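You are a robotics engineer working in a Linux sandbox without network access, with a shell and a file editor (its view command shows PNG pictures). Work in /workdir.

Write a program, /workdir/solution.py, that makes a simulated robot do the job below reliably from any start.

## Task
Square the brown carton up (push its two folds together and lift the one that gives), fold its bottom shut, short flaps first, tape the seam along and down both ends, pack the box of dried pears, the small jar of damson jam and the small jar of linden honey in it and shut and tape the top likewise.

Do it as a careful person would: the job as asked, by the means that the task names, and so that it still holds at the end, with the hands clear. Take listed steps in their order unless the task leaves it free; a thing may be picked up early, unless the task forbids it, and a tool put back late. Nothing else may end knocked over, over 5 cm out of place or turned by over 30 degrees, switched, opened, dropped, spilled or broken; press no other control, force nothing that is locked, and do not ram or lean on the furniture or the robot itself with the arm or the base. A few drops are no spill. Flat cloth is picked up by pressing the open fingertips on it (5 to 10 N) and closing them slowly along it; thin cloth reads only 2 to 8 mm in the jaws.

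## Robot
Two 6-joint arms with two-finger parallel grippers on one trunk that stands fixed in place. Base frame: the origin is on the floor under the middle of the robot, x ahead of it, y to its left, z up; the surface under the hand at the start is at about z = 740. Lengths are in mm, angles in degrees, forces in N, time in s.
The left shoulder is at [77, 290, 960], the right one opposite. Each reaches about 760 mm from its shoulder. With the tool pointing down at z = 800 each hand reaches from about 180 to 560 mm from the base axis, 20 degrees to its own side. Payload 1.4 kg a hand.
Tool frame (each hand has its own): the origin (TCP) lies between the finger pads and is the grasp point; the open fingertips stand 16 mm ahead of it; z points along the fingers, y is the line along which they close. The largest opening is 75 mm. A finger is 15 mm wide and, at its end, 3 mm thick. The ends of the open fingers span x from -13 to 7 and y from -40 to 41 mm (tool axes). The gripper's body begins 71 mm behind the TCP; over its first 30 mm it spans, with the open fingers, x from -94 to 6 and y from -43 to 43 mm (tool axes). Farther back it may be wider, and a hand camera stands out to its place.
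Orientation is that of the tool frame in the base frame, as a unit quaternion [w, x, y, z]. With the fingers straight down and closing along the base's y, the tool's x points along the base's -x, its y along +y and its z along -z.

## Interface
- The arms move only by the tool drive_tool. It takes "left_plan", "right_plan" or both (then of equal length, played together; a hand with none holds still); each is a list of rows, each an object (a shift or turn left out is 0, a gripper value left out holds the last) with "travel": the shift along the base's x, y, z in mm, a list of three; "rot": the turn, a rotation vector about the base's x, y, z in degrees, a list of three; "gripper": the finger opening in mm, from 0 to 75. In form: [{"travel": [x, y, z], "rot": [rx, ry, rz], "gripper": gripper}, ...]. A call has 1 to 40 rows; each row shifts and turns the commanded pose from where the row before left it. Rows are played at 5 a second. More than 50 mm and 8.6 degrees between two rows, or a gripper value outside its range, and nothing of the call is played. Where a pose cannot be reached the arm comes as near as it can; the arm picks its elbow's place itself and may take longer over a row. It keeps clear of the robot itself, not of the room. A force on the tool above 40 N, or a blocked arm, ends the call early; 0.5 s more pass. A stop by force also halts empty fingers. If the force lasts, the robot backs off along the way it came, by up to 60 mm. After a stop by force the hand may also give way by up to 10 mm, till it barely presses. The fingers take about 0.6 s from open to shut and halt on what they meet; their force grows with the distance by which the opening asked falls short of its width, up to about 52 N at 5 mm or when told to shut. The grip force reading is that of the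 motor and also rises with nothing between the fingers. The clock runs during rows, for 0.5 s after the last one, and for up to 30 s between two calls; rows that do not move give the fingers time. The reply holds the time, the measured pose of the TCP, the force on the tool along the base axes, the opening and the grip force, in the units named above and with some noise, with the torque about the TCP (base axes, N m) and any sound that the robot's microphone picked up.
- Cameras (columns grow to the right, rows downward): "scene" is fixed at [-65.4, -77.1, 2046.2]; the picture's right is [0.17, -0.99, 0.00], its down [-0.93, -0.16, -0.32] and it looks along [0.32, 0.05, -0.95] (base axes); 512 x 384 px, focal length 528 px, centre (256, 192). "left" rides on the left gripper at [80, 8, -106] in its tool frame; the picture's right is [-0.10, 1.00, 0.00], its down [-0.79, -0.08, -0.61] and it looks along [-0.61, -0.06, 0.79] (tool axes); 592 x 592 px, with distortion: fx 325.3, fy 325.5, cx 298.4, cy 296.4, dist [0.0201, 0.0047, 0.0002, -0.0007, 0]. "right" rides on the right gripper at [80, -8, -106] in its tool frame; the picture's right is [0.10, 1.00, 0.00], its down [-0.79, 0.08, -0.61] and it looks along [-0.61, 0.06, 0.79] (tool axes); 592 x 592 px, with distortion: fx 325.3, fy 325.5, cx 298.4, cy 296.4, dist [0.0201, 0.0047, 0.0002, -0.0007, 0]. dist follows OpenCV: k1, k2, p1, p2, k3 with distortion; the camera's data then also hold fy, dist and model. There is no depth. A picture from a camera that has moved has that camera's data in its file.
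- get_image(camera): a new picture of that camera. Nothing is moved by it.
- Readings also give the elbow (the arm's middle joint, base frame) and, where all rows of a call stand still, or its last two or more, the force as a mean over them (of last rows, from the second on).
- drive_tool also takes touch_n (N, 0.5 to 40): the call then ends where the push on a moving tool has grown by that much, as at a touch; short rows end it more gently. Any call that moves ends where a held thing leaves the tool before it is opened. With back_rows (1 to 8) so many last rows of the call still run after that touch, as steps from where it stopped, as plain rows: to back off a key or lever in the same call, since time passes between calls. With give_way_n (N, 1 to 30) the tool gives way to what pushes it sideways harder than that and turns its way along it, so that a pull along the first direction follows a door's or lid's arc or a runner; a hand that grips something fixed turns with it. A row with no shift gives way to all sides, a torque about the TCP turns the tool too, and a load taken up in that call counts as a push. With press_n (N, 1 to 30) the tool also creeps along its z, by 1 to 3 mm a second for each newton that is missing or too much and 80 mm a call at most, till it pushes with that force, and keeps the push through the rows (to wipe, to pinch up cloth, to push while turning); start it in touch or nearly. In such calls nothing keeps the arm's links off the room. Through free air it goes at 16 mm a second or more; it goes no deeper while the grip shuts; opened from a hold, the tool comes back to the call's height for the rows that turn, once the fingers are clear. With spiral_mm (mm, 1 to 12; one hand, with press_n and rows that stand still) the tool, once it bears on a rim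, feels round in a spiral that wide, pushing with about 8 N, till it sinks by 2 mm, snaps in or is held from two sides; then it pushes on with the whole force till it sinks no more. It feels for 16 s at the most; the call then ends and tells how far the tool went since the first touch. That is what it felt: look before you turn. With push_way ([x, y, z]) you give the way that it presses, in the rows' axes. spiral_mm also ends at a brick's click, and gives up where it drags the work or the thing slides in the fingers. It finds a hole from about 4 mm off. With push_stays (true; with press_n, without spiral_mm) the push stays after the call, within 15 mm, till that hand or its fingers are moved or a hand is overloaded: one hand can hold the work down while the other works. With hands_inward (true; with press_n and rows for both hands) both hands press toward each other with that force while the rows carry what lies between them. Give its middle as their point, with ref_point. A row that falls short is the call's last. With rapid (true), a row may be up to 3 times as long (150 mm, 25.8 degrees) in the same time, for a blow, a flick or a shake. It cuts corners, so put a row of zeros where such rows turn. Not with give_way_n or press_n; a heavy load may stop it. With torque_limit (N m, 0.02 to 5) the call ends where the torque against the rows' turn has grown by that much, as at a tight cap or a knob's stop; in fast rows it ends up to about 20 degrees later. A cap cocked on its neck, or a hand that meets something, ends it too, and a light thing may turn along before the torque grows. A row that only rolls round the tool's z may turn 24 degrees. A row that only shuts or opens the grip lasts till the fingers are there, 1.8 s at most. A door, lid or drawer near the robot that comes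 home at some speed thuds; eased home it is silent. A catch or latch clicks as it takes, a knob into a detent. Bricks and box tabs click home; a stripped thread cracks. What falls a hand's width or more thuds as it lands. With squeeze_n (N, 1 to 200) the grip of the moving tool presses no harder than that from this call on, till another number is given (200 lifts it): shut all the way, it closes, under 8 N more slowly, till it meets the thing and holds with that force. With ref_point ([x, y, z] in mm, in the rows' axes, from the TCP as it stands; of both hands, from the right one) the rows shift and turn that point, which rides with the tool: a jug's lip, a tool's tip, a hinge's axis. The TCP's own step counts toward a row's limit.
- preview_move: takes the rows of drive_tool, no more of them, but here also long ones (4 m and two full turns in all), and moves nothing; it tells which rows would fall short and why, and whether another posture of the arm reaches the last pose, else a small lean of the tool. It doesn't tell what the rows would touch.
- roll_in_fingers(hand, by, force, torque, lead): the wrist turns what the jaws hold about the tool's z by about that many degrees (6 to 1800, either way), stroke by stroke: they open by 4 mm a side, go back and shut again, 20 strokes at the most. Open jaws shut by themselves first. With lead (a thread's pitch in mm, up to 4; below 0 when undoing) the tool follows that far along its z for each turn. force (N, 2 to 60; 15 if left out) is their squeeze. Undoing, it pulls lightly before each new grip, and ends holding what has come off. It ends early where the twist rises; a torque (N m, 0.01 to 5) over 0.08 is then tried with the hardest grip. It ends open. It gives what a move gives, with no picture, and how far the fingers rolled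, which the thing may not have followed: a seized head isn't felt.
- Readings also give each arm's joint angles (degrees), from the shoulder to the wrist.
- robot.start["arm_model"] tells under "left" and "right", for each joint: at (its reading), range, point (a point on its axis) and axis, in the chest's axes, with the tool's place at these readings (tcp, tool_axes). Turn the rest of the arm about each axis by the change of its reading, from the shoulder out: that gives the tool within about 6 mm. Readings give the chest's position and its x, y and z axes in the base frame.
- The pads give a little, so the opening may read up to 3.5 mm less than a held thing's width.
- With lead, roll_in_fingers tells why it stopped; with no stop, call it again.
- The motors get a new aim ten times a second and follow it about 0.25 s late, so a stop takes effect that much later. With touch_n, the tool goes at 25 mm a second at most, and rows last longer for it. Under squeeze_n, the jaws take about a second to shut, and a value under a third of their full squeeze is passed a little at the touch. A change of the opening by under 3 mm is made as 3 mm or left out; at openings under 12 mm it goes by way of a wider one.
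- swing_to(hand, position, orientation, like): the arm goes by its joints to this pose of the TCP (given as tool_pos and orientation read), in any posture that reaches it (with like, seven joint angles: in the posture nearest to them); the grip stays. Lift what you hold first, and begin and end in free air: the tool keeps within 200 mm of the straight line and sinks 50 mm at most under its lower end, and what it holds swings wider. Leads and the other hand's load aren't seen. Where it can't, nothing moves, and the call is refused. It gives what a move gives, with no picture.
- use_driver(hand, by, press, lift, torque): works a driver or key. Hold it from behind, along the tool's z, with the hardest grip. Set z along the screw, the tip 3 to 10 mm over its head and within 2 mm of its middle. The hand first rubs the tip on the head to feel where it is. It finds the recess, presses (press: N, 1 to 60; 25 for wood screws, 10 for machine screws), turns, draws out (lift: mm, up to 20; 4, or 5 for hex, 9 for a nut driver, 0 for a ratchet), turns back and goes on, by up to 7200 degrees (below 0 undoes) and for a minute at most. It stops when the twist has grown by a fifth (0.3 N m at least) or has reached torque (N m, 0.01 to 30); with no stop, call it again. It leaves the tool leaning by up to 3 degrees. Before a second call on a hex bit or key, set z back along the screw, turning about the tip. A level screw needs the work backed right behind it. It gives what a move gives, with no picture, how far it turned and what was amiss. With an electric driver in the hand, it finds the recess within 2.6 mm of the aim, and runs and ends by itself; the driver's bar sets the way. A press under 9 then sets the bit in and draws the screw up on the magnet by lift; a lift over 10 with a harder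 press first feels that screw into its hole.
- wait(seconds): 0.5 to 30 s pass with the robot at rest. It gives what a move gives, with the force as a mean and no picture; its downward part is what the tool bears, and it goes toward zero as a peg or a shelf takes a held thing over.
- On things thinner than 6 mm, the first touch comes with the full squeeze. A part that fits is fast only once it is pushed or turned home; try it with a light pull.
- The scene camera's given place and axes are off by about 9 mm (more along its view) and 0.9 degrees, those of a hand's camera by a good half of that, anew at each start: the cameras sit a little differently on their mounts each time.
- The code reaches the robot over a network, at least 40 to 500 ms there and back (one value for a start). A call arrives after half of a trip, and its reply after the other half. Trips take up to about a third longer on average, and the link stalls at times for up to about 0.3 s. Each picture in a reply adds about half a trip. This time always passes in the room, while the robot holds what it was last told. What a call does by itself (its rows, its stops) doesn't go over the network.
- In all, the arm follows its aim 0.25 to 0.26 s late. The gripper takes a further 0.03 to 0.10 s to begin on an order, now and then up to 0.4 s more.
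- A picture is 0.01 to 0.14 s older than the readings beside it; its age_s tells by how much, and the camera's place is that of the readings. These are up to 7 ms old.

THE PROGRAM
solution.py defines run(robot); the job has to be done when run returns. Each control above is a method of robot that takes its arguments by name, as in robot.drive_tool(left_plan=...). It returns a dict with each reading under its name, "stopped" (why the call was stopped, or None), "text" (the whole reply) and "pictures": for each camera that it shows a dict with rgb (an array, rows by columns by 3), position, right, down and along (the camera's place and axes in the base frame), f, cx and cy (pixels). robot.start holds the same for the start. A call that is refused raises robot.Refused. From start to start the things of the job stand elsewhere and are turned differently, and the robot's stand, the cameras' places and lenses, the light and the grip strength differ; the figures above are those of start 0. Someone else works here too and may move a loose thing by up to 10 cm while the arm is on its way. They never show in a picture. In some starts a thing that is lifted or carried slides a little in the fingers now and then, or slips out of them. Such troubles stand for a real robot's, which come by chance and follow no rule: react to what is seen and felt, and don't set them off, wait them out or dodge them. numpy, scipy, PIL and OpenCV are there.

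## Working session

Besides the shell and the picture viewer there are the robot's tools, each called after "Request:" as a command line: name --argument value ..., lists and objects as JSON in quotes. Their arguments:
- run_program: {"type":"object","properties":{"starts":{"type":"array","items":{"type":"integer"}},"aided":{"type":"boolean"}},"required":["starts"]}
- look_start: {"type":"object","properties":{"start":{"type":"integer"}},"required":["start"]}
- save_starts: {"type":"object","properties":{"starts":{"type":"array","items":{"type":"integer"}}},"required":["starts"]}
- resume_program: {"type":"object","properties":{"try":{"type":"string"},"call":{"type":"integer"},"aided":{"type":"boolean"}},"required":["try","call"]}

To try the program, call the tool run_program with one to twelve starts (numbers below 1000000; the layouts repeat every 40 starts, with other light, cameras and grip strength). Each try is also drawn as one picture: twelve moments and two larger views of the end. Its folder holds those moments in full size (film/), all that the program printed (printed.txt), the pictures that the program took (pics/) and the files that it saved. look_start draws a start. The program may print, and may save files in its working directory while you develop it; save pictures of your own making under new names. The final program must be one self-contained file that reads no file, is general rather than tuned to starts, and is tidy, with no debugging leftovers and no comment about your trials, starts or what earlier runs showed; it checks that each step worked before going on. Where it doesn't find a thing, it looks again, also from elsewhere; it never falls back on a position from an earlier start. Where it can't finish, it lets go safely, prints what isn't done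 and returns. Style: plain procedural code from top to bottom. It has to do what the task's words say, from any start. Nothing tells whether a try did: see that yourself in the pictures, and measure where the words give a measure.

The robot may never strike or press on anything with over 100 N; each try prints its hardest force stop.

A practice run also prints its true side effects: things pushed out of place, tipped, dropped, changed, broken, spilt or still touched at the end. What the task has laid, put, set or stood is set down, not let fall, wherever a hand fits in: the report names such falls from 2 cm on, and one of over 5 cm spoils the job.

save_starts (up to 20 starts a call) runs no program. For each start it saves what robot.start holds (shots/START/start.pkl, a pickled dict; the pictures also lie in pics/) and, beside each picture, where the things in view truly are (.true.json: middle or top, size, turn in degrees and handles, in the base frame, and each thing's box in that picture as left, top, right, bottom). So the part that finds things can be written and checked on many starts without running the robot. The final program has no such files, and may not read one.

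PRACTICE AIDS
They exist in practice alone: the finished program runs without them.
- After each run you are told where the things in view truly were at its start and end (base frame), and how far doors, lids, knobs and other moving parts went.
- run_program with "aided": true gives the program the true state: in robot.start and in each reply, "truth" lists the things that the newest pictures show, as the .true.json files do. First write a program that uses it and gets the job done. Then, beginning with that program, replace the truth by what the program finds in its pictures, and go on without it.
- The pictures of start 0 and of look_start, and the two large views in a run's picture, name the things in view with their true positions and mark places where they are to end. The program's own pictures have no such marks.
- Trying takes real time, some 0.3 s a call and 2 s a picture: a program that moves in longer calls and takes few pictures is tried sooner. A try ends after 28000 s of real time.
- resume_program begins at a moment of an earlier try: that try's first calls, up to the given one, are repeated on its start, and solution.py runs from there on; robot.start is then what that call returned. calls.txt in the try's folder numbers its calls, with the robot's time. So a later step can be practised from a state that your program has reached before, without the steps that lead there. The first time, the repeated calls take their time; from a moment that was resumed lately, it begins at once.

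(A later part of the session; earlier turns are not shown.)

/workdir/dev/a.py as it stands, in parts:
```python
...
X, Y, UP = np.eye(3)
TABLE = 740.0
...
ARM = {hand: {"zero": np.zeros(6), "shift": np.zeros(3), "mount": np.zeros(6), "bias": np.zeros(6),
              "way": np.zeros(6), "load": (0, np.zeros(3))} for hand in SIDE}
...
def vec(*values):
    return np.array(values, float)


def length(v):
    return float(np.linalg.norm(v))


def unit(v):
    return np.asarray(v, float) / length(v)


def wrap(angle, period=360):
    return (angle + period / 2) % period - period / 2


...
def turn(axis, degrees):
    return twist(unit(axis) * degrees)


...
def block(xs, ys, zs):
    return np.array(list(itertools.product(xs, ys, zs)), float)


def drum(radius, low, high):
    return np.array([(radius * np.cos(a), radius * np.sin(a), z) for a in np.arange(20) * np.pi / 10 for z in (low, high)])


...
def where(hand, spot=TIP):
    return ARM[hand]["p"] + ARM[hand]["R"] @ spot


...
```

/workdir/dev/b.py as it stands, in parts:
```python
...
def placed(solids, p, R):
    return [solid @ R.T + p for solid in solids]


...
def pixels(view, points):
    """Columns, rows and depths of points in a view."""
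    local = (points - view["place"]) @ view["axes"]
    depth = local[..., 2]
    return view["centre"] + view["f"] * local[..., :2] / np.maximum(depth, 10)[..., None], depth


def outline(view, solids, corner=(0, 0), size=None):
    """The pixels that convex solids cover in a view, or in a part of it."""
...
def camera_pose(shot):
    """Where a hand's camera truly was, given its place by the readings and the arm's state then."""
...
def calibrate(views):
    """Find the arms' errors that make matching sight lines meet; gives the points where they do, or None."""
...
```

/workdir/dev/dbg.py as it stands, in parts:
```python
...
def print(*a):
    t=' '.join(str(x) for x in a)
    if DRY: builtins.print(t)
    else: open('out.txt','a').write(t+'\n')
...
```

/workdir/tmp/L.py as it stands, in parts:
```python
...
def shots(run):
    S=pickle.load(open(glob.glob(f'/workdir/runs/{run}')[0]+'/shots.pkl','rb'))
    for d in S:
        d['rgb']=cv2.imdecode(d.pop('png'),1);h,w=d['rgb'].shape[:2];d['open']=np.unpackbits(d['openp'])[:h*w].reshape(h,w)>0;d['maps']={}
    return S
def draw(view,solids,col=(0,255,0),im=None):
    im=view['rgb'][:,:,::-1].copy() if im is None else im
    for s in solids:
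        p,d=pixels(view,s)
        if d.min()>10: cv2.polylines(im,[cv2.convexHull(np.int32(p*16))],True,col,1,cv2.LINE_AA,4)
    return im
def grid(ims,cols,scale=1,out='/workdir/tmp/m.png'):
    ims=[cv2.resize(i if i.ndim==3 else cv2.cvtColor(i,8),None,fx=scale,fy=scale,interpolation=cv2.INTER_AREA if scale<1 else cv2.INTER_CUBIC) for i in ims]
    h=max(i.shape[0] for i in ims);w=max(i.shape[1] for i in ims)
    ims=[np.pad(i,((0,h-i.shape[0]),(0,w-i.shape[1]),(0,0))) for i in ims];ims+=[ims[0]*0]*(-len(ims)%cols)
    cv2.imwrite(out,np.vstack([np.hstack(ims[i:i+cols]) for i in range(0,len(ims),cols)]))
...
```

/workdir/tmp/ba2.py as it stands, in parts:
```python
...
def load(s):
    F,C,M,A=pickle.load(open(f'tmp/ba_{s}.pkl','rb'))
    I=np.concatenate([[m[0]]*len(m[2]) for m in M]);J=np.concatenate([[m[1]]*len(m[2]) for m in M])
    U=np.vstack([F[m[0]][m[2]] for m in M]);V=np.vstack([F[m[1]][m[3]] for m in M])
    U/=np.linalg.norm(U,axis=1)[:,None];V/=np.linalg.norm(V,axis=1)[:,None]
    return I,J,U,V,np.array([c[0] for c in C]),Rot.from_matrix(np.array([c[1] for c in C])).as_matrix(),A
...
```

View /workdir/tmp/m.png

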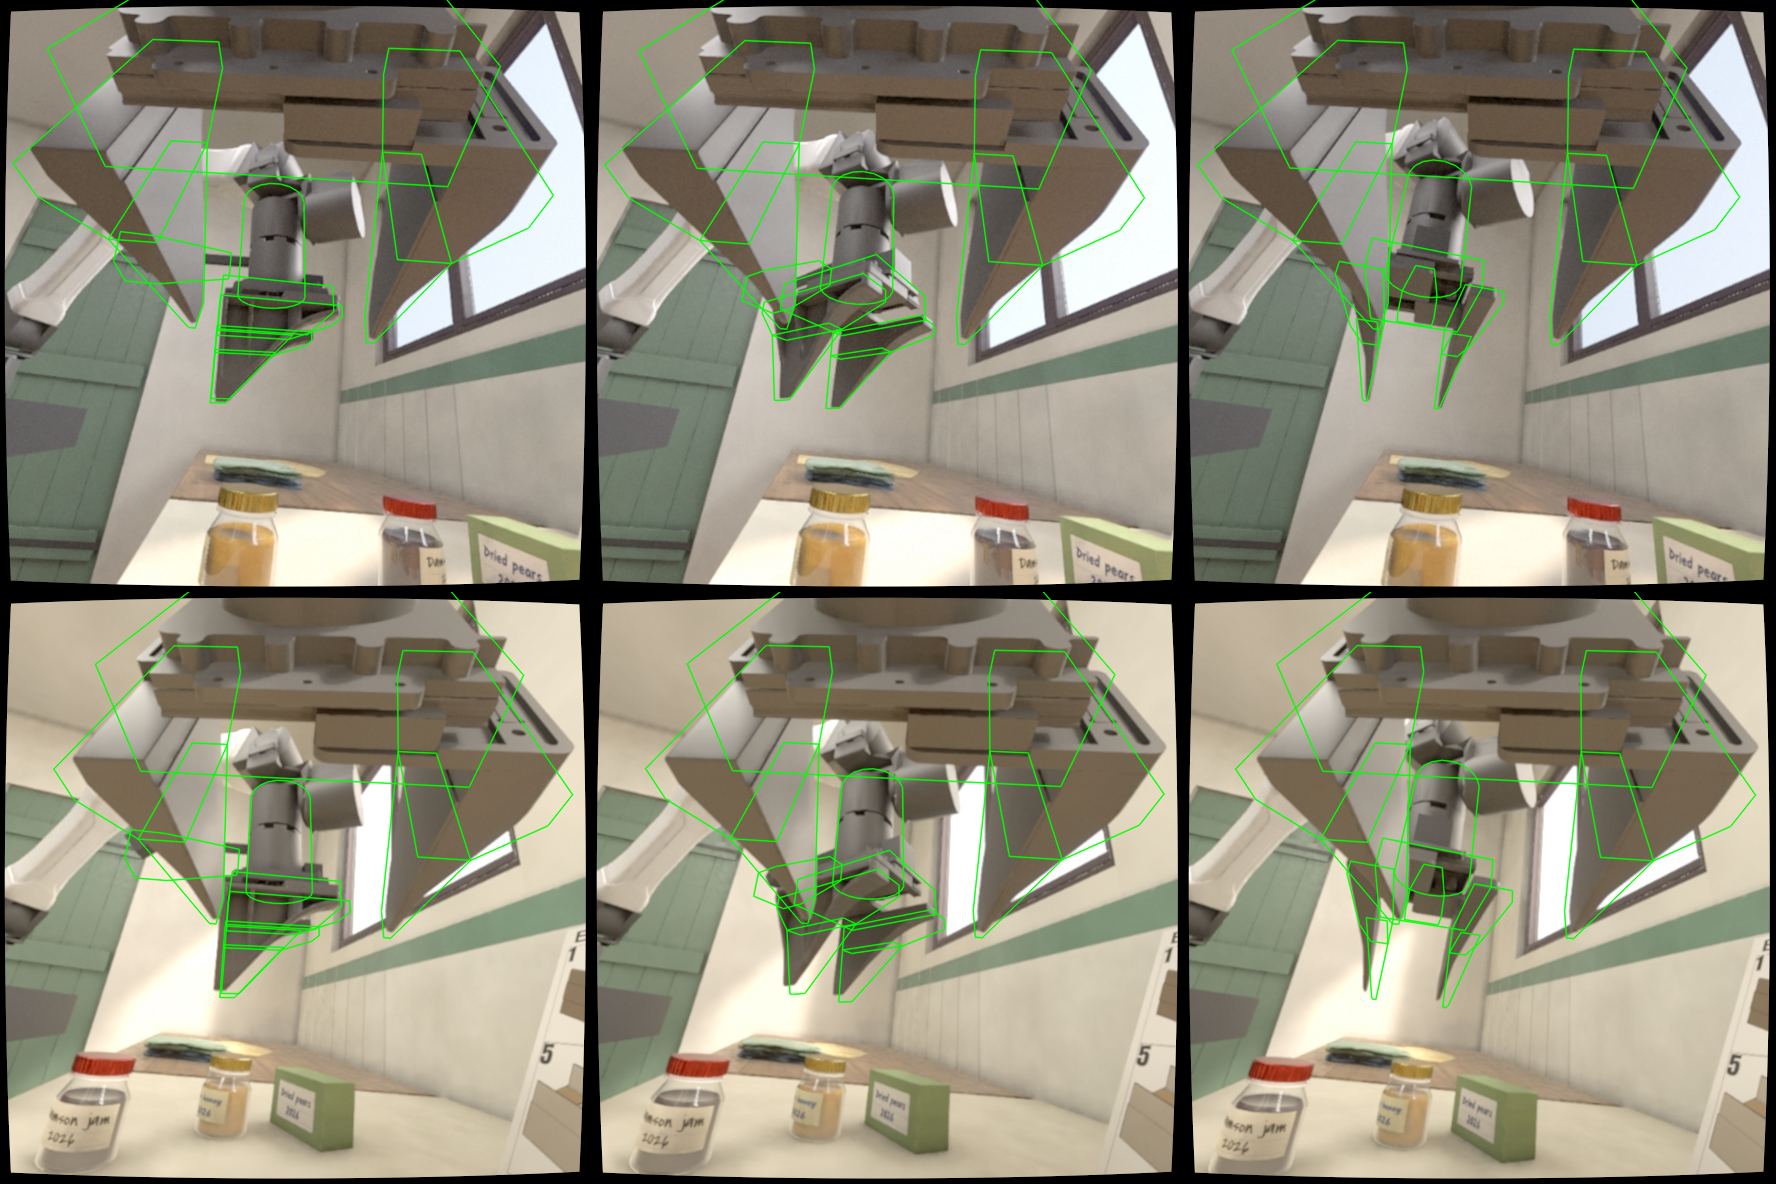

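```bash
cd /workdir && cat >> tmp/L.py <<'E'
def survey(run):
    S=shots(run);ARM.update(S[min(13,len(S)-1)]['arm']);V=S[:12]
    for v in V: v['place'],v['axes']=camera_pose(v)
    return V,S[11]['truth']
E
cat > tmp/t.py <<'E'
from L import *
ims=[]
for s in (4,25,26,36):
    V,T=survey(f'044_start{s}')
    for i in (0,1,3,7,11):
        ims.append(V[i]['rgb'][:440,:,::-1][::-1,::-1])
    pl=np.zeros((440,592,3),np.uint8)
    for v in V:
        yy,xx=np.mgrid[:592:2,:592:2];d=np.dstack([(xx-298)/325,(yy-296)/325,xx*0+1])@v['axes'].T;P=v['place']+d*((760-v['place'][2])/d[...,2])[...,None]
        ok=v['open'][::2,::2]&(d[...,2]<0)&(P[...,0]>250)&(P[...,0]<690)&(P[...,1]>-650)&(P[...,1]<320)
        c=cv2.GaussianBlur(v['rgb'],(0,0),0.8)[::2,::2][ok];l=np.log(c+8.)
        x=np.int32(170+300*(l[:,0]-l[:,1])).clip(0,591);y=np.int32(380-270*(l[:,1]-l[:,2])).clip(0,439);pl[y,x]=c[:,::-1]
    for g in np.arange(-.4,1.5,.2): pl[::4,int(170+300*g)%592]=90;pl[int(380-270*g)%440,::4]=90
    pl[:,170]=120;pl[380]=120
    ims.append(pl)
grid(ims,6,0.55)
E
python3 tmp/t.py
```

```text
(no output)
```

View /workdir/tmp/m.png

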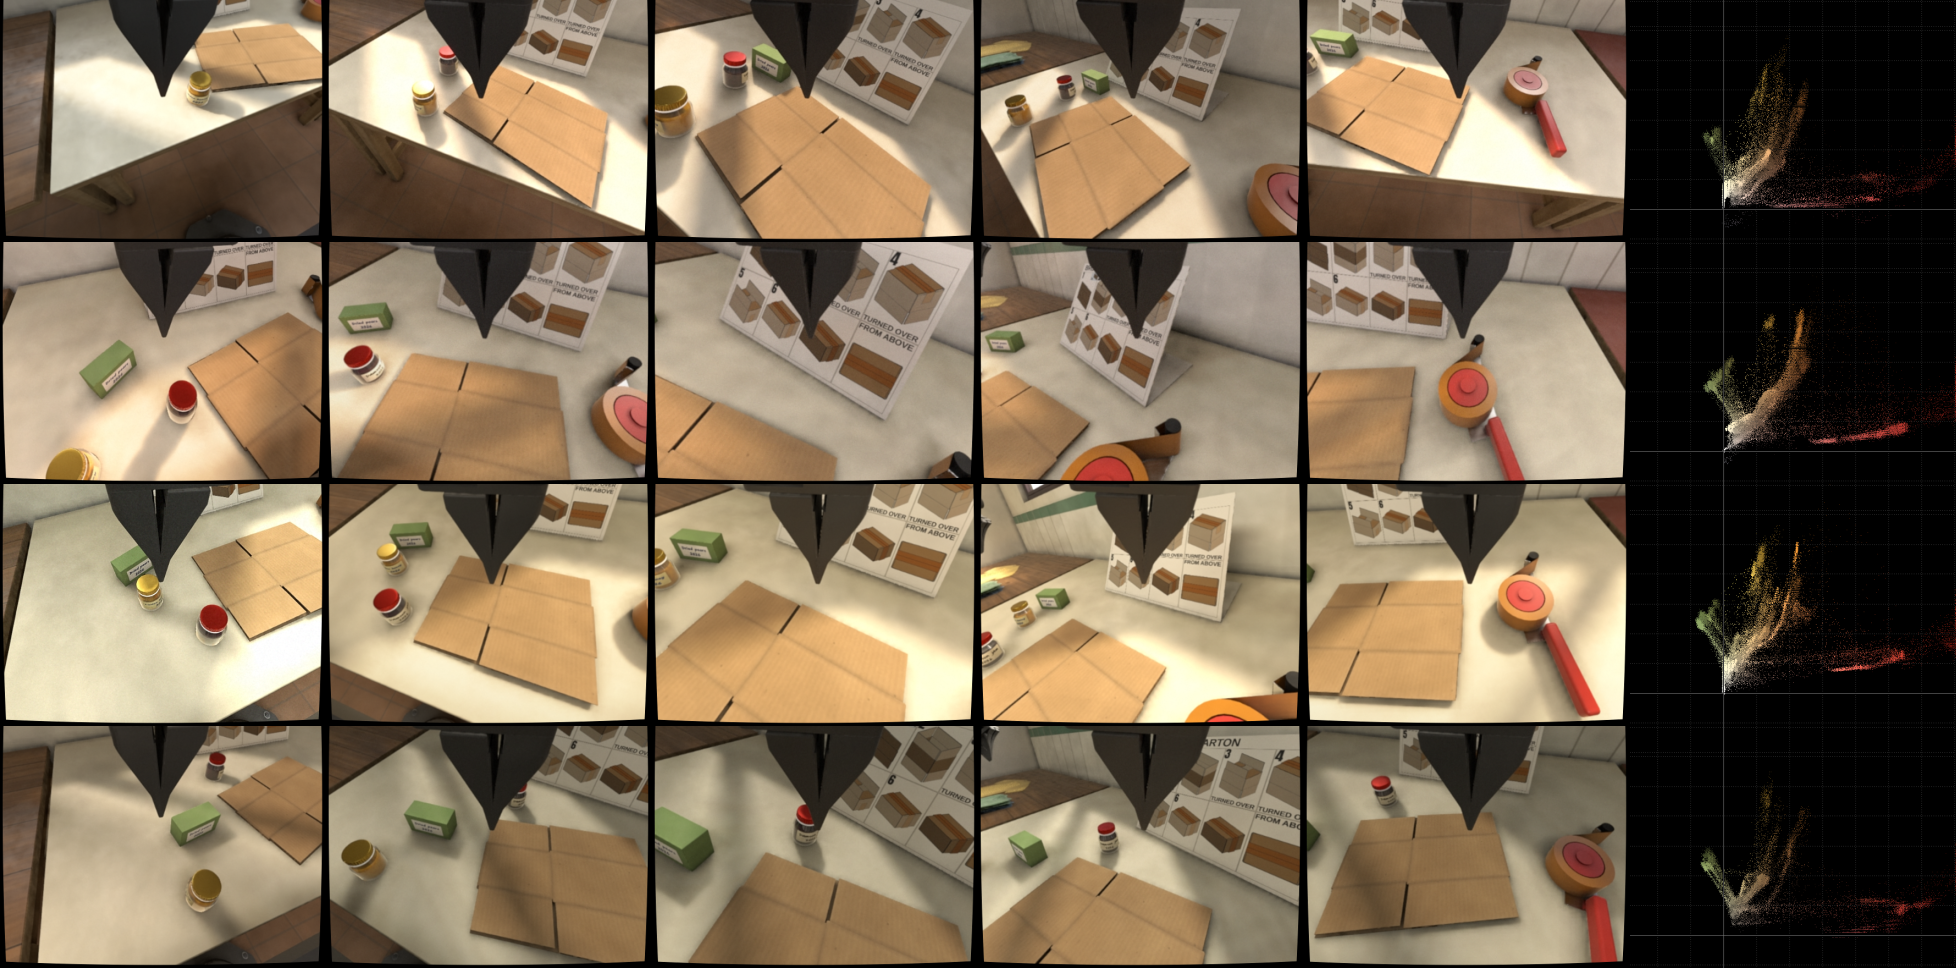

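```bash
cd /workdir && cat > dev/c.py <<'E'


# ---------------------------------------------------------------- finding things

BOARD = 3.7
LID = [drum(20, 63, 72)]
PEARS = [block((-50, 50), (-22.5, 22.5), (0, 60))]
GOODS = {"box of dried pears": ("green", PEARS), "jar of damson jam": ("red", LID), "jar of linden honey": ("yellow", LID)}
GUN = [block((-153, -23), (-29, -7), (14, 44)), drum(38, 53, 54) + vec(38, 7.5, 0)]  # its red handle and hub
ROOM = {"white": {}}


def ramp(value, low, high):
    return np.clip((value - low) / (high - low), 0, 1)


def hues(view):
    """For each pixel: red against green, green against blue, and brightness, as logarithms."""
    level = np.log(cv2.GaussianBlur(np.float32(view["rgb"]), (0, 0), 0.8) + 8)
    return np.dstack([level[..., 0] - level[..., 1], level[..., 1] - level[..., 2], level[..., 1]])


def sample(view, image, points):
    """An image's values at the pixels of some points, and which of these the view shows."""
    spots, depth = pixels(view, points)
    rows, columns = view["open"].shape
    c, r = np.int32(spots[..., 0].clip(0, columns - 1) + 0.5), np.int32(spots[..., 1].clip(0, rows - 1) + 0.5)
    return image[r, c], view["open"][r, c] & (depth > 30) & (c % (columns - 1) > 0) & (r % (rows - 1) > 0)


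def table_grid(z):
    x, y = np.mgrid[140:800:4.0, -800:560:4.0]
    return np.dstack([x, y, np.full_like(x, z)])


def balance(views):
    """Note the hue that the bare table has in each camera."""
    for camera in {view["camera"] for view in views}:
        samples = [sample(view, hues(view), table_grid(TABLE)[55:110, 80:280]) for view in views if view["camera"] == camera]
        seen = np.vstack([values[shown & (values[..., 2] < 5.5)] for values, shown in samples])
        seen = seen[np.argsort(seen[:, 0] + seen[:, 1])]
        ROOM["white"][camera] = np.median(seen[len(seen) // 8:len(seen) * 3 // 8], axis=0)


def tint(view, colour):
    """How surely each pixel has a colour, from 0 to 1."""
    a, b, light = np.moveaxis(hues(view) - ROOM["white"][view["camera"]], 2, 0)
    if colour == "card":
        return ramp(a + b, 0.14, 0.28) * ramp(a, 0.03, 0.09) * ramp(a - b, 0.35, 0.2)
    if colour == "tape":
        return ramp(a + b, 0.65, 0.85) * ramp(a, 0.2, 0.3) * ramp(a - b, 0.3, 0.1)
    if colour == "green":
        return ramp(b - a, 0.15, 0.3) * ramp(-a - 0.15 * b, -0.02, 0.03)
    if colour == "red":
        return ramp(a - b, 0.15, 0.45)
    if colour == "yellow":
        return ramp(b - 2 * a, 0.1, 0.25) * ramp(b, 0.2, 0.4) * ramp(a + 0.15 * b, -0.02, 0.03)
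    return ramp(np.hypot(a, b), 0.22, 0.14) * ramp(light, -1.0, -0.7)


def plan_view(views, colour, z):
    """A map of the level z: above 0 where the views agree that it has the colour, below 0 where they deny it."""
    grid, votes, count = table_grid(z), 0, 0.5
    for view in views:
        values, shown = sample(view, tint(view, colour), grid)
        votes, count = votes + shown * (2 * values - 1), count + shown
    return np.float32(votes / count)


def on_table(solids, pose):
    return placed(solids, vec(pose[0], pose[1], TABLE), turn(UP, pose[2]))


def spot_of(pose, offset=(0, 0, 0)):
    """A point given in the axes of a thing that lies at a pose (x, y, turn) on the table."""
    return vec(pose[0], pose[1], TABLE) + turn(UP, pose[2]) @ offset


def search(views, colour, solids, turns, allowed):
    """The rough pose on the table where these solids of a colour fit best; `allowed` picks among places."""
    votes = plan_view(views, colour, TABLE + max(solid[:, 2].max() for solid in solids) - 4)
    grid, best = table_grid(TABLE), []
    for angle in turns:
        stamp = np.zeros((121, 121), np.float32)
        for solid in placed(solids, 0, turn(UP, angle)):
            cv2.fillConvexPoly(stamp, cv2.convexHull(np.int32(solid[:, 1::-1] * 4 + 960)), 1, shift=4)
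        score = np.where(allowed(grid), cv2.filter2D(votes, -1, stamp, borderType=cv2.BORDER_CONSTANT), -1e9)
        best.append((score.max(), *grid.reshape(-1, 3)[score.argmax(), :2], angle))
    return vec(*max(best)[1:])


def fit(views, colour, shape, guess, steps):
    """Vary a shape's numbers until its outline covers a colour best; gives them and the share of it with that colour."""
    x, steps, crops = vec(*guess), vec(*steps), []
    reach = (np.vstack(shape(x))[:, None] + block((-50, 50), (-50, 50), (-10, 30))).reshape(-1, 3)
    for view in views:
        c, r, width, height = cv2.boundingRect(outline(view, [reach]))
        if width > 10 and height > 10:
            sure, shown = (np.float32(image[r:r + height, c:c + width]) for image in (tint(view, colour), view["open"]))
            around = cv2.blur(sure * shown, (25, 25)) / (cv2.blur(shown, (25, 25)) + 1e-3)
            crops.append((view, (c, r), np.dstack([(sure - 0.15 - 0.7 * around) * shown, sure * shown, shown])))

    def cover(x):
        solids, total = shape(x), np.zeros(3)
        for view, corner, layers in crops:
            mask = outline(view, solids, corner, layers.shape[:2])
            total += np.array(cv2.mean(layers, mask)[:3]) * cv2.countNonZero(mask)
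        return total

    ways = [sign * way for way in np.diag(steps) if way.any() for sign in (1, -1)]
    ways += [a + b for a, b in itertools.combinations(ways[:8], 2) if (a + b).any()]
    best = cover(x)
    for scale in (1, 0.4, 0.12):
        for _ in range(12):
            before = best[0]
            for way in ways:
                trial = cover(x + scale * way)
                if trial[0] > best[0]:
                    x, best = x + scale * way, trial
            if best[0] == before:
                break
    return x, best[1] / (best[2] + 30)


def carton_solids(corner=90, upper=(0, 0, 0, 0), lower=(0, 0, 0, 0)):
    """The carton's walls and flaps round its middle, x along the seam and z through the tube.

    `corner` is the angle between the walls; the flaps' angles go round from the long one at -y."""
    lean = 70 * turn(UP, corner) @ X
    corners, solids = [-100 * X - lean, 100 * X - lean, 100 * X + lean, -100 * X + lean], []
    for i in range(4):
        a, b, half = corners[i], corners[(i + 1) % 4], (50.5, 46.5)[i % 2]
        along = unit(b - a)
        out = vec(along[1], -along[0], 0)
        solids.append(a + block((0, length(b - a)), (0, BOARD), (-half, half)) @ [along, out, UP])
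        for end, angle in ((UP, np.radians(upper[i])), (-UP, np.radians(lower[i]))):
            axes = [along, out * np.cos(angle) + end * np.sin(angle), end * np.cos(angle) - out * np.sin(angle)]
            solids.append(a + half * end + block((2, length(b - a) - 2), (0, BOARD), (0, 70)) @ axes)
    return solids


def lying_solids(corner):
    """The open tube on a long wall, round the middle of that wall's underside."""
    R = turn(X, 90)
    return placed(carton_solids(corner), R @ turn(UP, corner) @ X * 70 + BOARD * UP, R)


FLAT = placed(lying_solids(2), -70 * X, np.eye(3))


def near(point, distance):
    return lambda grid: np.hypot(grid[..., 0] - point[0], grid[..., 1] - point[1]) < distance


def find_flat(views):
    """The pose of the flat carton; its x leads from the end with the short wall on top to that with the long one."""
    guess = search(views, "card", FLAT, range(0, 180, 5), lambda grid: grid[..., 0] > ROOM["near"] + 30)
    pose, share = fit(views, "card", lambda x: on_table(FLAT, x), guess, (6, 6, 2))
    if share < 0.8:
        return None
    slits = []
    for end in (-1, 1):
        strip = block(30 * end + np.arange(-12, 13), np.r_[-110:-55:4, 58:112:4], (11,))
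        light = [sample(view, hues(view)[..., 2], on_table([strip], pose)[0].reshape(25, -1, 3)) for view in views]
        slits.append(np.hstack([(values - values.mean(0))[:, shown.all(0)] for values, shown in light] + [np.zeros((25, 1))]).mean(1).min())
    return vec(pose[0], pose[1], wrap(pose[2] + (0 if slits[0] < slits[1] else 180)))


def find_gun(views):
    guess = search(views, "red", GUN, range(0, 360, 6), lambda grid: grid[..., 0] > ROOM["near"])
    pose, share = fit(views, "red", lambda x: on_table(GUN, x), guess, (5, 5, 3))
    return vec(pose[0], pose[1], wrap(pose[2])) if share > 0.6 else None


def find_good(views, name, allowed=None):
    """The pose of one of the things to be packed, anywhere on the table unless `allowed` says where."""
    colour, solids = GOODS[name]

    def anywhere(grid):
        on_gun = near(spot_of(ROOM["gun"], 30 * X), 80)(grid) | near(spot_of(ROOM["gun"], -90 * X), 80)(grid)
        return (grid[..., 0] > ROOM["near"]) & (grid[..., 1] < ROOM["left"]) & ~on_gun & (allowed(grid) if allowed else True)

    turns = range(0, 180, 10) if solids is PEARS else (0,)
    guess = search(views, colour, solids, turns, anywhere)
    pose, share = fit(views, colour, lambda x: on_table(solids, x), guess, (5, 5, 5 if solids is PEARS else 0))
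    return pose if share > 0.5 else None


def find_edges(views, points):
    """Note the table's near and left edges, and how far ahead the foot of what stands at its back begins."""
    bare, grid = plan_view(views, "table", TABLE) > 0, table_grid(TABLE)
    first = np.argmax(bare[:, 75:275].mean(1) > 0.3)
    ROOM["near"] = grid[first, 0, 0]
    ROOM["left"] = grid[0, np.flatnonzero(bare[first:first + 60].mean(0) > 0.4).max(), 1]
    x, y, z = points.T
    tall = (x > 480) & (np.abs(y + 100) < 400) & (z > TABLE + 90) & (z < TABLE + 280)
    ROOM["back"] = np.percentile((x - 0.65 * (z - TABLE))[tall], 10) if tall.sum() > 10 else 700.0
E
cat > tmp/t.py <<'E'
from L import *
ims=[]
for s in (4,25,26,36):
    V,T=survey(f'044_start{s}');P=calibrate(V);t=time.time()
    balance(V);find_edges(V,P);print(s,{k:np.round(v) for k,v in ROOM.items() if k in('near','left','back')},T['carton leaflet']['centre'])
    tp=lambda n:vec(*T[n]['centre'][:2],T[n]['yaw'])
    f=find_flat(V);c=tp('brown carton');c[:2]=spot_of(c,70*X)[:2];print(' flat',f-c,fit(V,'card',lambda x:placed(on_table(FLAT,x),x[3]*UP,np.eye(3)),[*f,0],(3,3,1,3))[0]-[*c,0])
    g=ROOM['gun']=find_gun(V);print(' gun',g-tp('red tape gun'));sol=on_table(FLAT,f)+on_table(GUN,g)
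    for n in GOODS:
        p=find_good(V,n);t0=tp(n if 'box' in n else 'small '+n);x,sh=fit(V,GOODS[n][0],lambda x:placed(on_table(GOODS[n][1],x),x[3]*UP,np.eye(3)),[*p,0],(3,3,0,3));print('  ',n,wrap(p-t0,180),x[:2]-t0[:2],x[3:],round(sh,2));sol+=on_table(GOODS[n][1],p)
    print(time.time()-t)
    for i in (1,8): ims.append(draw(V[i],sol)[:400][::-1,::-1])
    ims.append(np.uint8(255*np.dstack([tint(V[8],'card'),tint(V[8],'green')+tint(V[8],'yellow'),tint(V[8],'red')+tint(V[8],'yellow')]).clip(0,1))[:400][::-1,::-1])
grid(ims,3,0.8)
E
python3 tmp/t.py
```

```text
4 {'near': np.float64(344.0), 'left': np.float64(520.0), 'back': np.float64(721.0)} [832.0, -159.0, 873.0]
 flat [-1.6  0.2  0.2] [-0.2  0.2 -0.5 -6.5]
 gun [ -80.  -261.4  139.2]
   box of dried pears [-5.6 -5.  -0.6] [5.6 0.2] [-11.6] 0.66
   jar of damson jam [ -7.4   8.2 -55. ] [2.8 0. ] [-9.4] 0.98
   jar of linden honey [ -1.4   5.4 -46. ] [1.2 2.8] [-4.2] 0.84
4.386348724365234
25 {'near': np.float64(140.0), 'left': np.float64(508.0), 'back': np.float64(530.0)} [642.0, -106.0, 873.0]
 flat [-3.5  0.3  1.4] [-4.3  0.3  0.2  0.5]
 gun [-5.   0.6  0.3]
   box of dried pears [-4.4  1.  -1. ] [-2.6  0.6] [-5.6] 0.79
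   jar of damson jam [  0.2   3.  -14. ] [0.2 1.4] [-4.2] 0.98
   jar of linden honey [-2.4  0.8 75. ] [-0.8  1.2] [-3.] 0.99
3.480863571166992
26 {'near': np.float64(188.0), 'left': np.float64(460.0), 'back': np.float64(653.0)} [774.0, -160.0, 873.0]
 flat [-7.  -4.3  2.8] [-5.8 -2.2  0.8 -2.4]
 gun [-1.  -3.4  2.4]
   box of dried pears [-7.4  2.4  1.4] [-4.8  1.7] [-4.8] 0.76
   jar of damson jam [-3.4  4.  15. ] [-6.   1.4] [-3.4] 0.98
   jar of linden honey [-5.4  3.6 70. ] [-4.2  2.4] [-3.] 0.96
3.8944945335388184
36 {'near': np.float64(196.0), 'left': np.float64(356.0), 'back': np.float64(670.0)} [778.0, -313.0, 873.0]
 flat [-1.3 -4.1  1.2] [-2.5 -2.3 -0.2 -1. ]
 gun [  75.  -291.   172.2]
   box of dried pears [-1.4 -1.  -0.4] [-1.8 -1. ] [1.2] 0.83
   jar of damson jam [-4.4 -3.  27. ] [-4.  -3.4] [-2.2] 0.93
   jar of linden honey [-0.6 -3.2 42. ] [-0.6 -2.8] [2.6] 0.96
4.760657787322998
```

View /workdir/tmp/m.png

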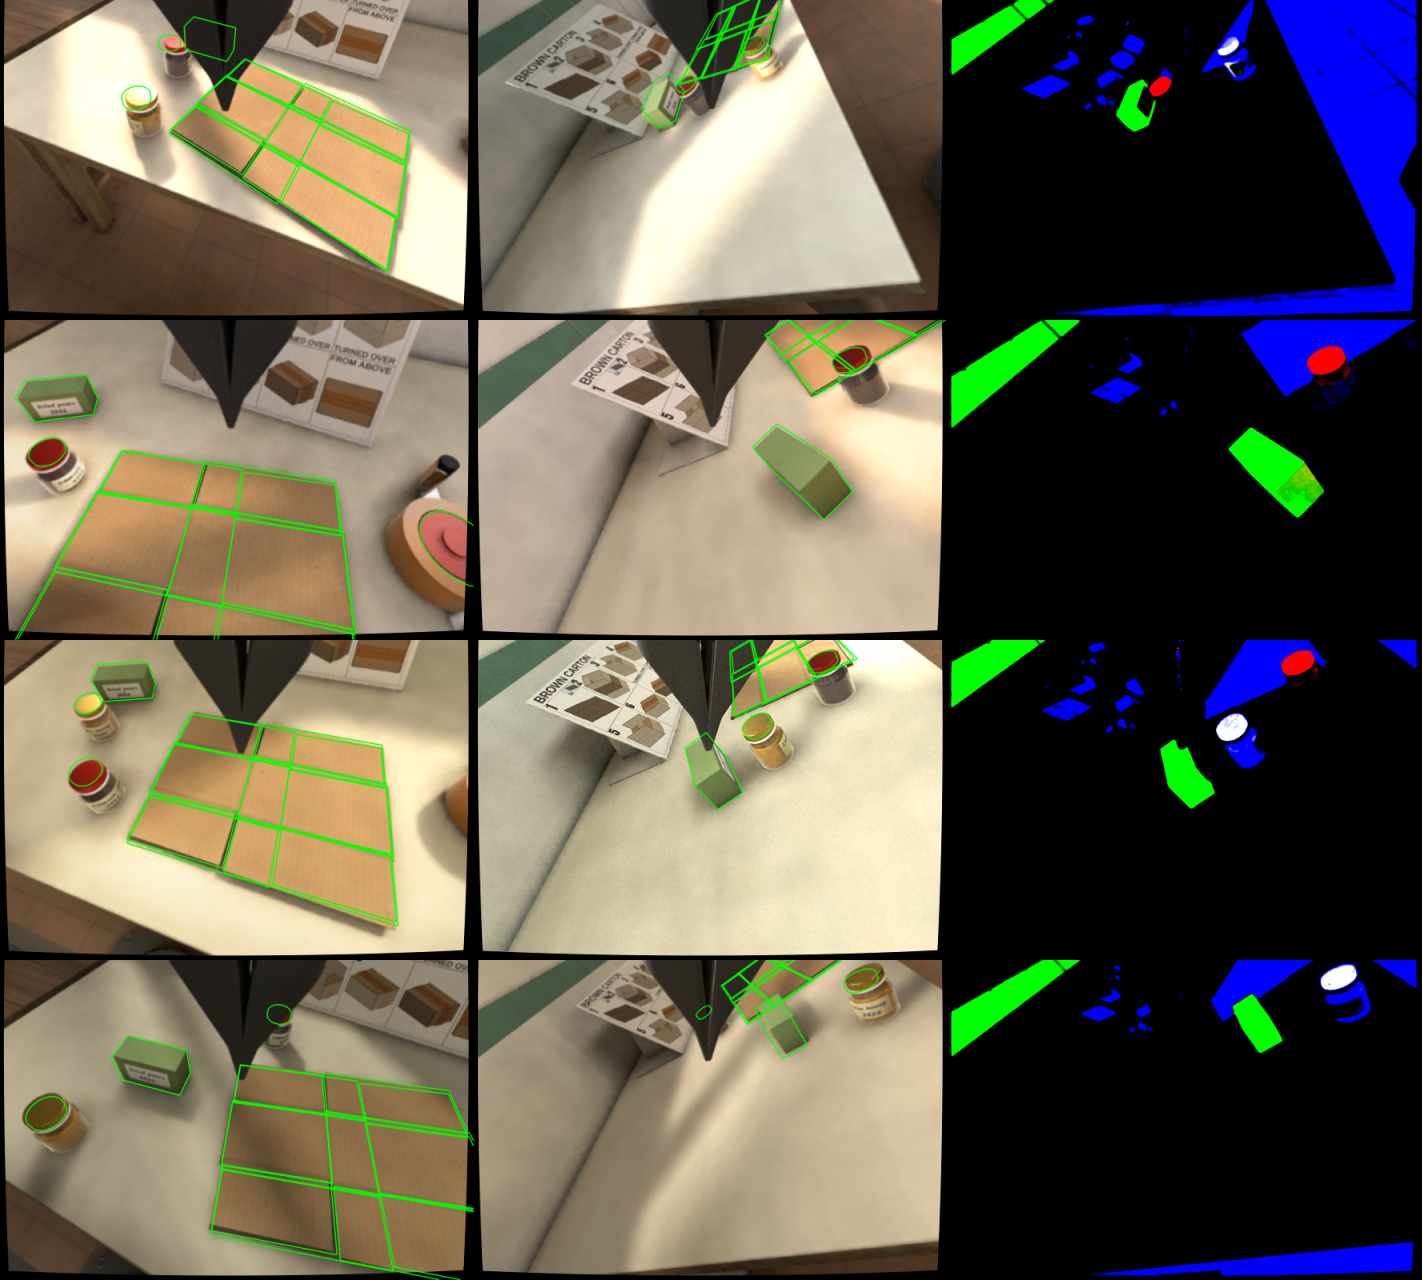

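```bash
cd /workdir && cat >> tmp/L.py <<'E'
def layout(s):
    T={}
    for c in('scene','left','right'):
        for t in json.load(open(f'/workdir/shots/{s}/pics/000_{c}.true.json'))['things']: T[t['name'].replace('brown carton ','')]=t
    return T
E
cat > tmp/t.py <<'E'
from L import *
sz={}
for s in range(40):
    T=layout(s);o=[]
    for n in ('brown carton','box of dried pears','small jar of damson jam','small jar of linden honey','red tape gun','carton leaflet'):
        t=T.get(n)
        if t: sz.setdefault(n,set()).add(tuple(t['size']))
        if t and n=='brown carton': t['centre']=spot_of([*t['centre'][:2],t['yaw']],70*X)
        o.append('%d,%d'%tuple(t['centre'][:2])+('' if 'jar' in n or 'leaf' in n else ',%d'%t['yaw']) if t else '?')
    print(s,' '.join(o))
print(sz)
ims=[]
for s in (4,26,36):
  v=shots(f'044_start{s}')[-1];T=v['truth']
  for n in ('small jar of damson jam','small jar of linden honey'):
    c=vec(*T[n]['centre'][:2],740);u=unit(np.cross(c-v['place'],UP));A,B=np.meshgrid(np.arange(-40,40,.25),np.arange(90,-10,-.25))
    m=np.float32(pixels(v,c+A[...,None]*u+B[...,None]*UP)[0]);im=cv2.remap(v['rgb'][:,:,::-1].copy(),m[...,0],m[...,1],cv2.INTER_CUBIC);im[::40,::3]=im[::3,::40]=(255,0,0);ims.append(im)
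grid(ims,6,0.8)
E
python3 tmp/t.py
```

```text
0 391,-121,-3 477,220,63 380,163 363,263 451,-459,10 696,-101
1 464,-98,-75 648,197,-98 620,29 533,219 ? ?
2 322,-234,-74 481,174,-117 334,103 562,-18 418,-563,21 ?
3 372,-213,-71 268,94,-90 443,121 417,27 401,-527,16 ?
4 504,-210,-105 673,13,-91 579,44 430,24 ? ?
5 367,-300,-99 614,20,104 474,-70 370,62 ? ?
6 526,-161,-107 335,-14,-51 499,252 302,138 ? ?
7 ? 562,67,-156 403,-20 437,141 ? ?
8 444,-98,-86 616,217,36 384,267 500,174 ? ?
9 408,-344,-106 387,136,-24 369,47 519,-49 ? ?
10 553,-195,-41 529,256,144 353,96 546,64 ? ?
11 301,-143,-139 453,167,57 347,149 240,175 372,-410,23 ?
12 506,-162,-101 531,217,70 394,151 517,110 497,-446,32 ?
13 484,-149,-4 614,228,126 387,84 531,111 577,-496,5 ?
14 450,-192,-111 642,37,82 476,79 360,221 ? ?
15 469,-198,-103 590,85,-172 345,151 436,150 ? ?
16 ? 673,39,-23 499,-45 589,-78 ? ?
17 421,-180,-105 401,171,-69 236,20 221,231 ? ?
18 ? 626,114,89 530,220 536,120 ? ?
19 399,-290,-100 540,95,-105 383,-42 267,50 409,-576,10 ?
20 527,-229,-93 413,230,176 502,142 570,-13 ? ?
21 457,-239,-63 568,161,134 315,89 414,7 512,-514,5 ?
22 500,-183,-79 614,164,-97 405,133 483,239 ? ?
23 449,-200,-73 542,149,78 457,63 452,193 556,-476,-5 ?
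24 453,-214,-81 423,24,164 348,161 495,163 ? ?
25 293,-117,-80 419,227,-57 308,115 267,294 357,-406,22 642,-106
26 395,-160,-90 530,161,-70 318,69 430,153 409,-476,10 ?
27 ? 357,284,158 482,98 324,196 409,-476,10 ?
28 ? 579,58,-128 414,66 374,229 ? ?
29 470,-198,-96 472,148,-76 321,221 459,258 470,-448,-7 ?
30 510,-198,-67 506,229,-172 462,111 349,219 515,-450,19 ?
31 380,-236,-26 621,5,-87 381,144 448,-17 505,-563,10 ?
32 467,-293,-74 639,-15,-83 379,-24 364,171 503,-538,19 ?
33 412,-168,-95 577,198,129 408,193 531,57 ? ?
34 429,-187,-85 530,55,-166 385,73 377,215 ? ?
35 364,-143,-105 325,226,-23 409,133 317,139 449,-401,11 ?
36 412,-275,-76 406,32,-81 570,-117 272,84 403,-588,-12 778,-313
37 373,-180,-74 532,25,-125 304,56 327,181 429,-468,14 ?
38 ? 549,71,-4 372,49 446,162 467,-547,6 732,-229
39 401,-197,-117 413,247,-4 302,44 471,146 ? ?
{'brown carton': {(200.0, 101.0, 4.0)}, 'box of dried pears': {(100.0, 45.0, 60.0)}, 'small jar of damson jam': {(54.0, 54.0, 72.0)}, 'small jar of linden honey': {(54.0, 54.0, 72.0)}, 'red tape gun': {(307.0, 125.0, 58.0)}, 'carton leaflet': {(420.0, 193.0, 265.0)}}
```

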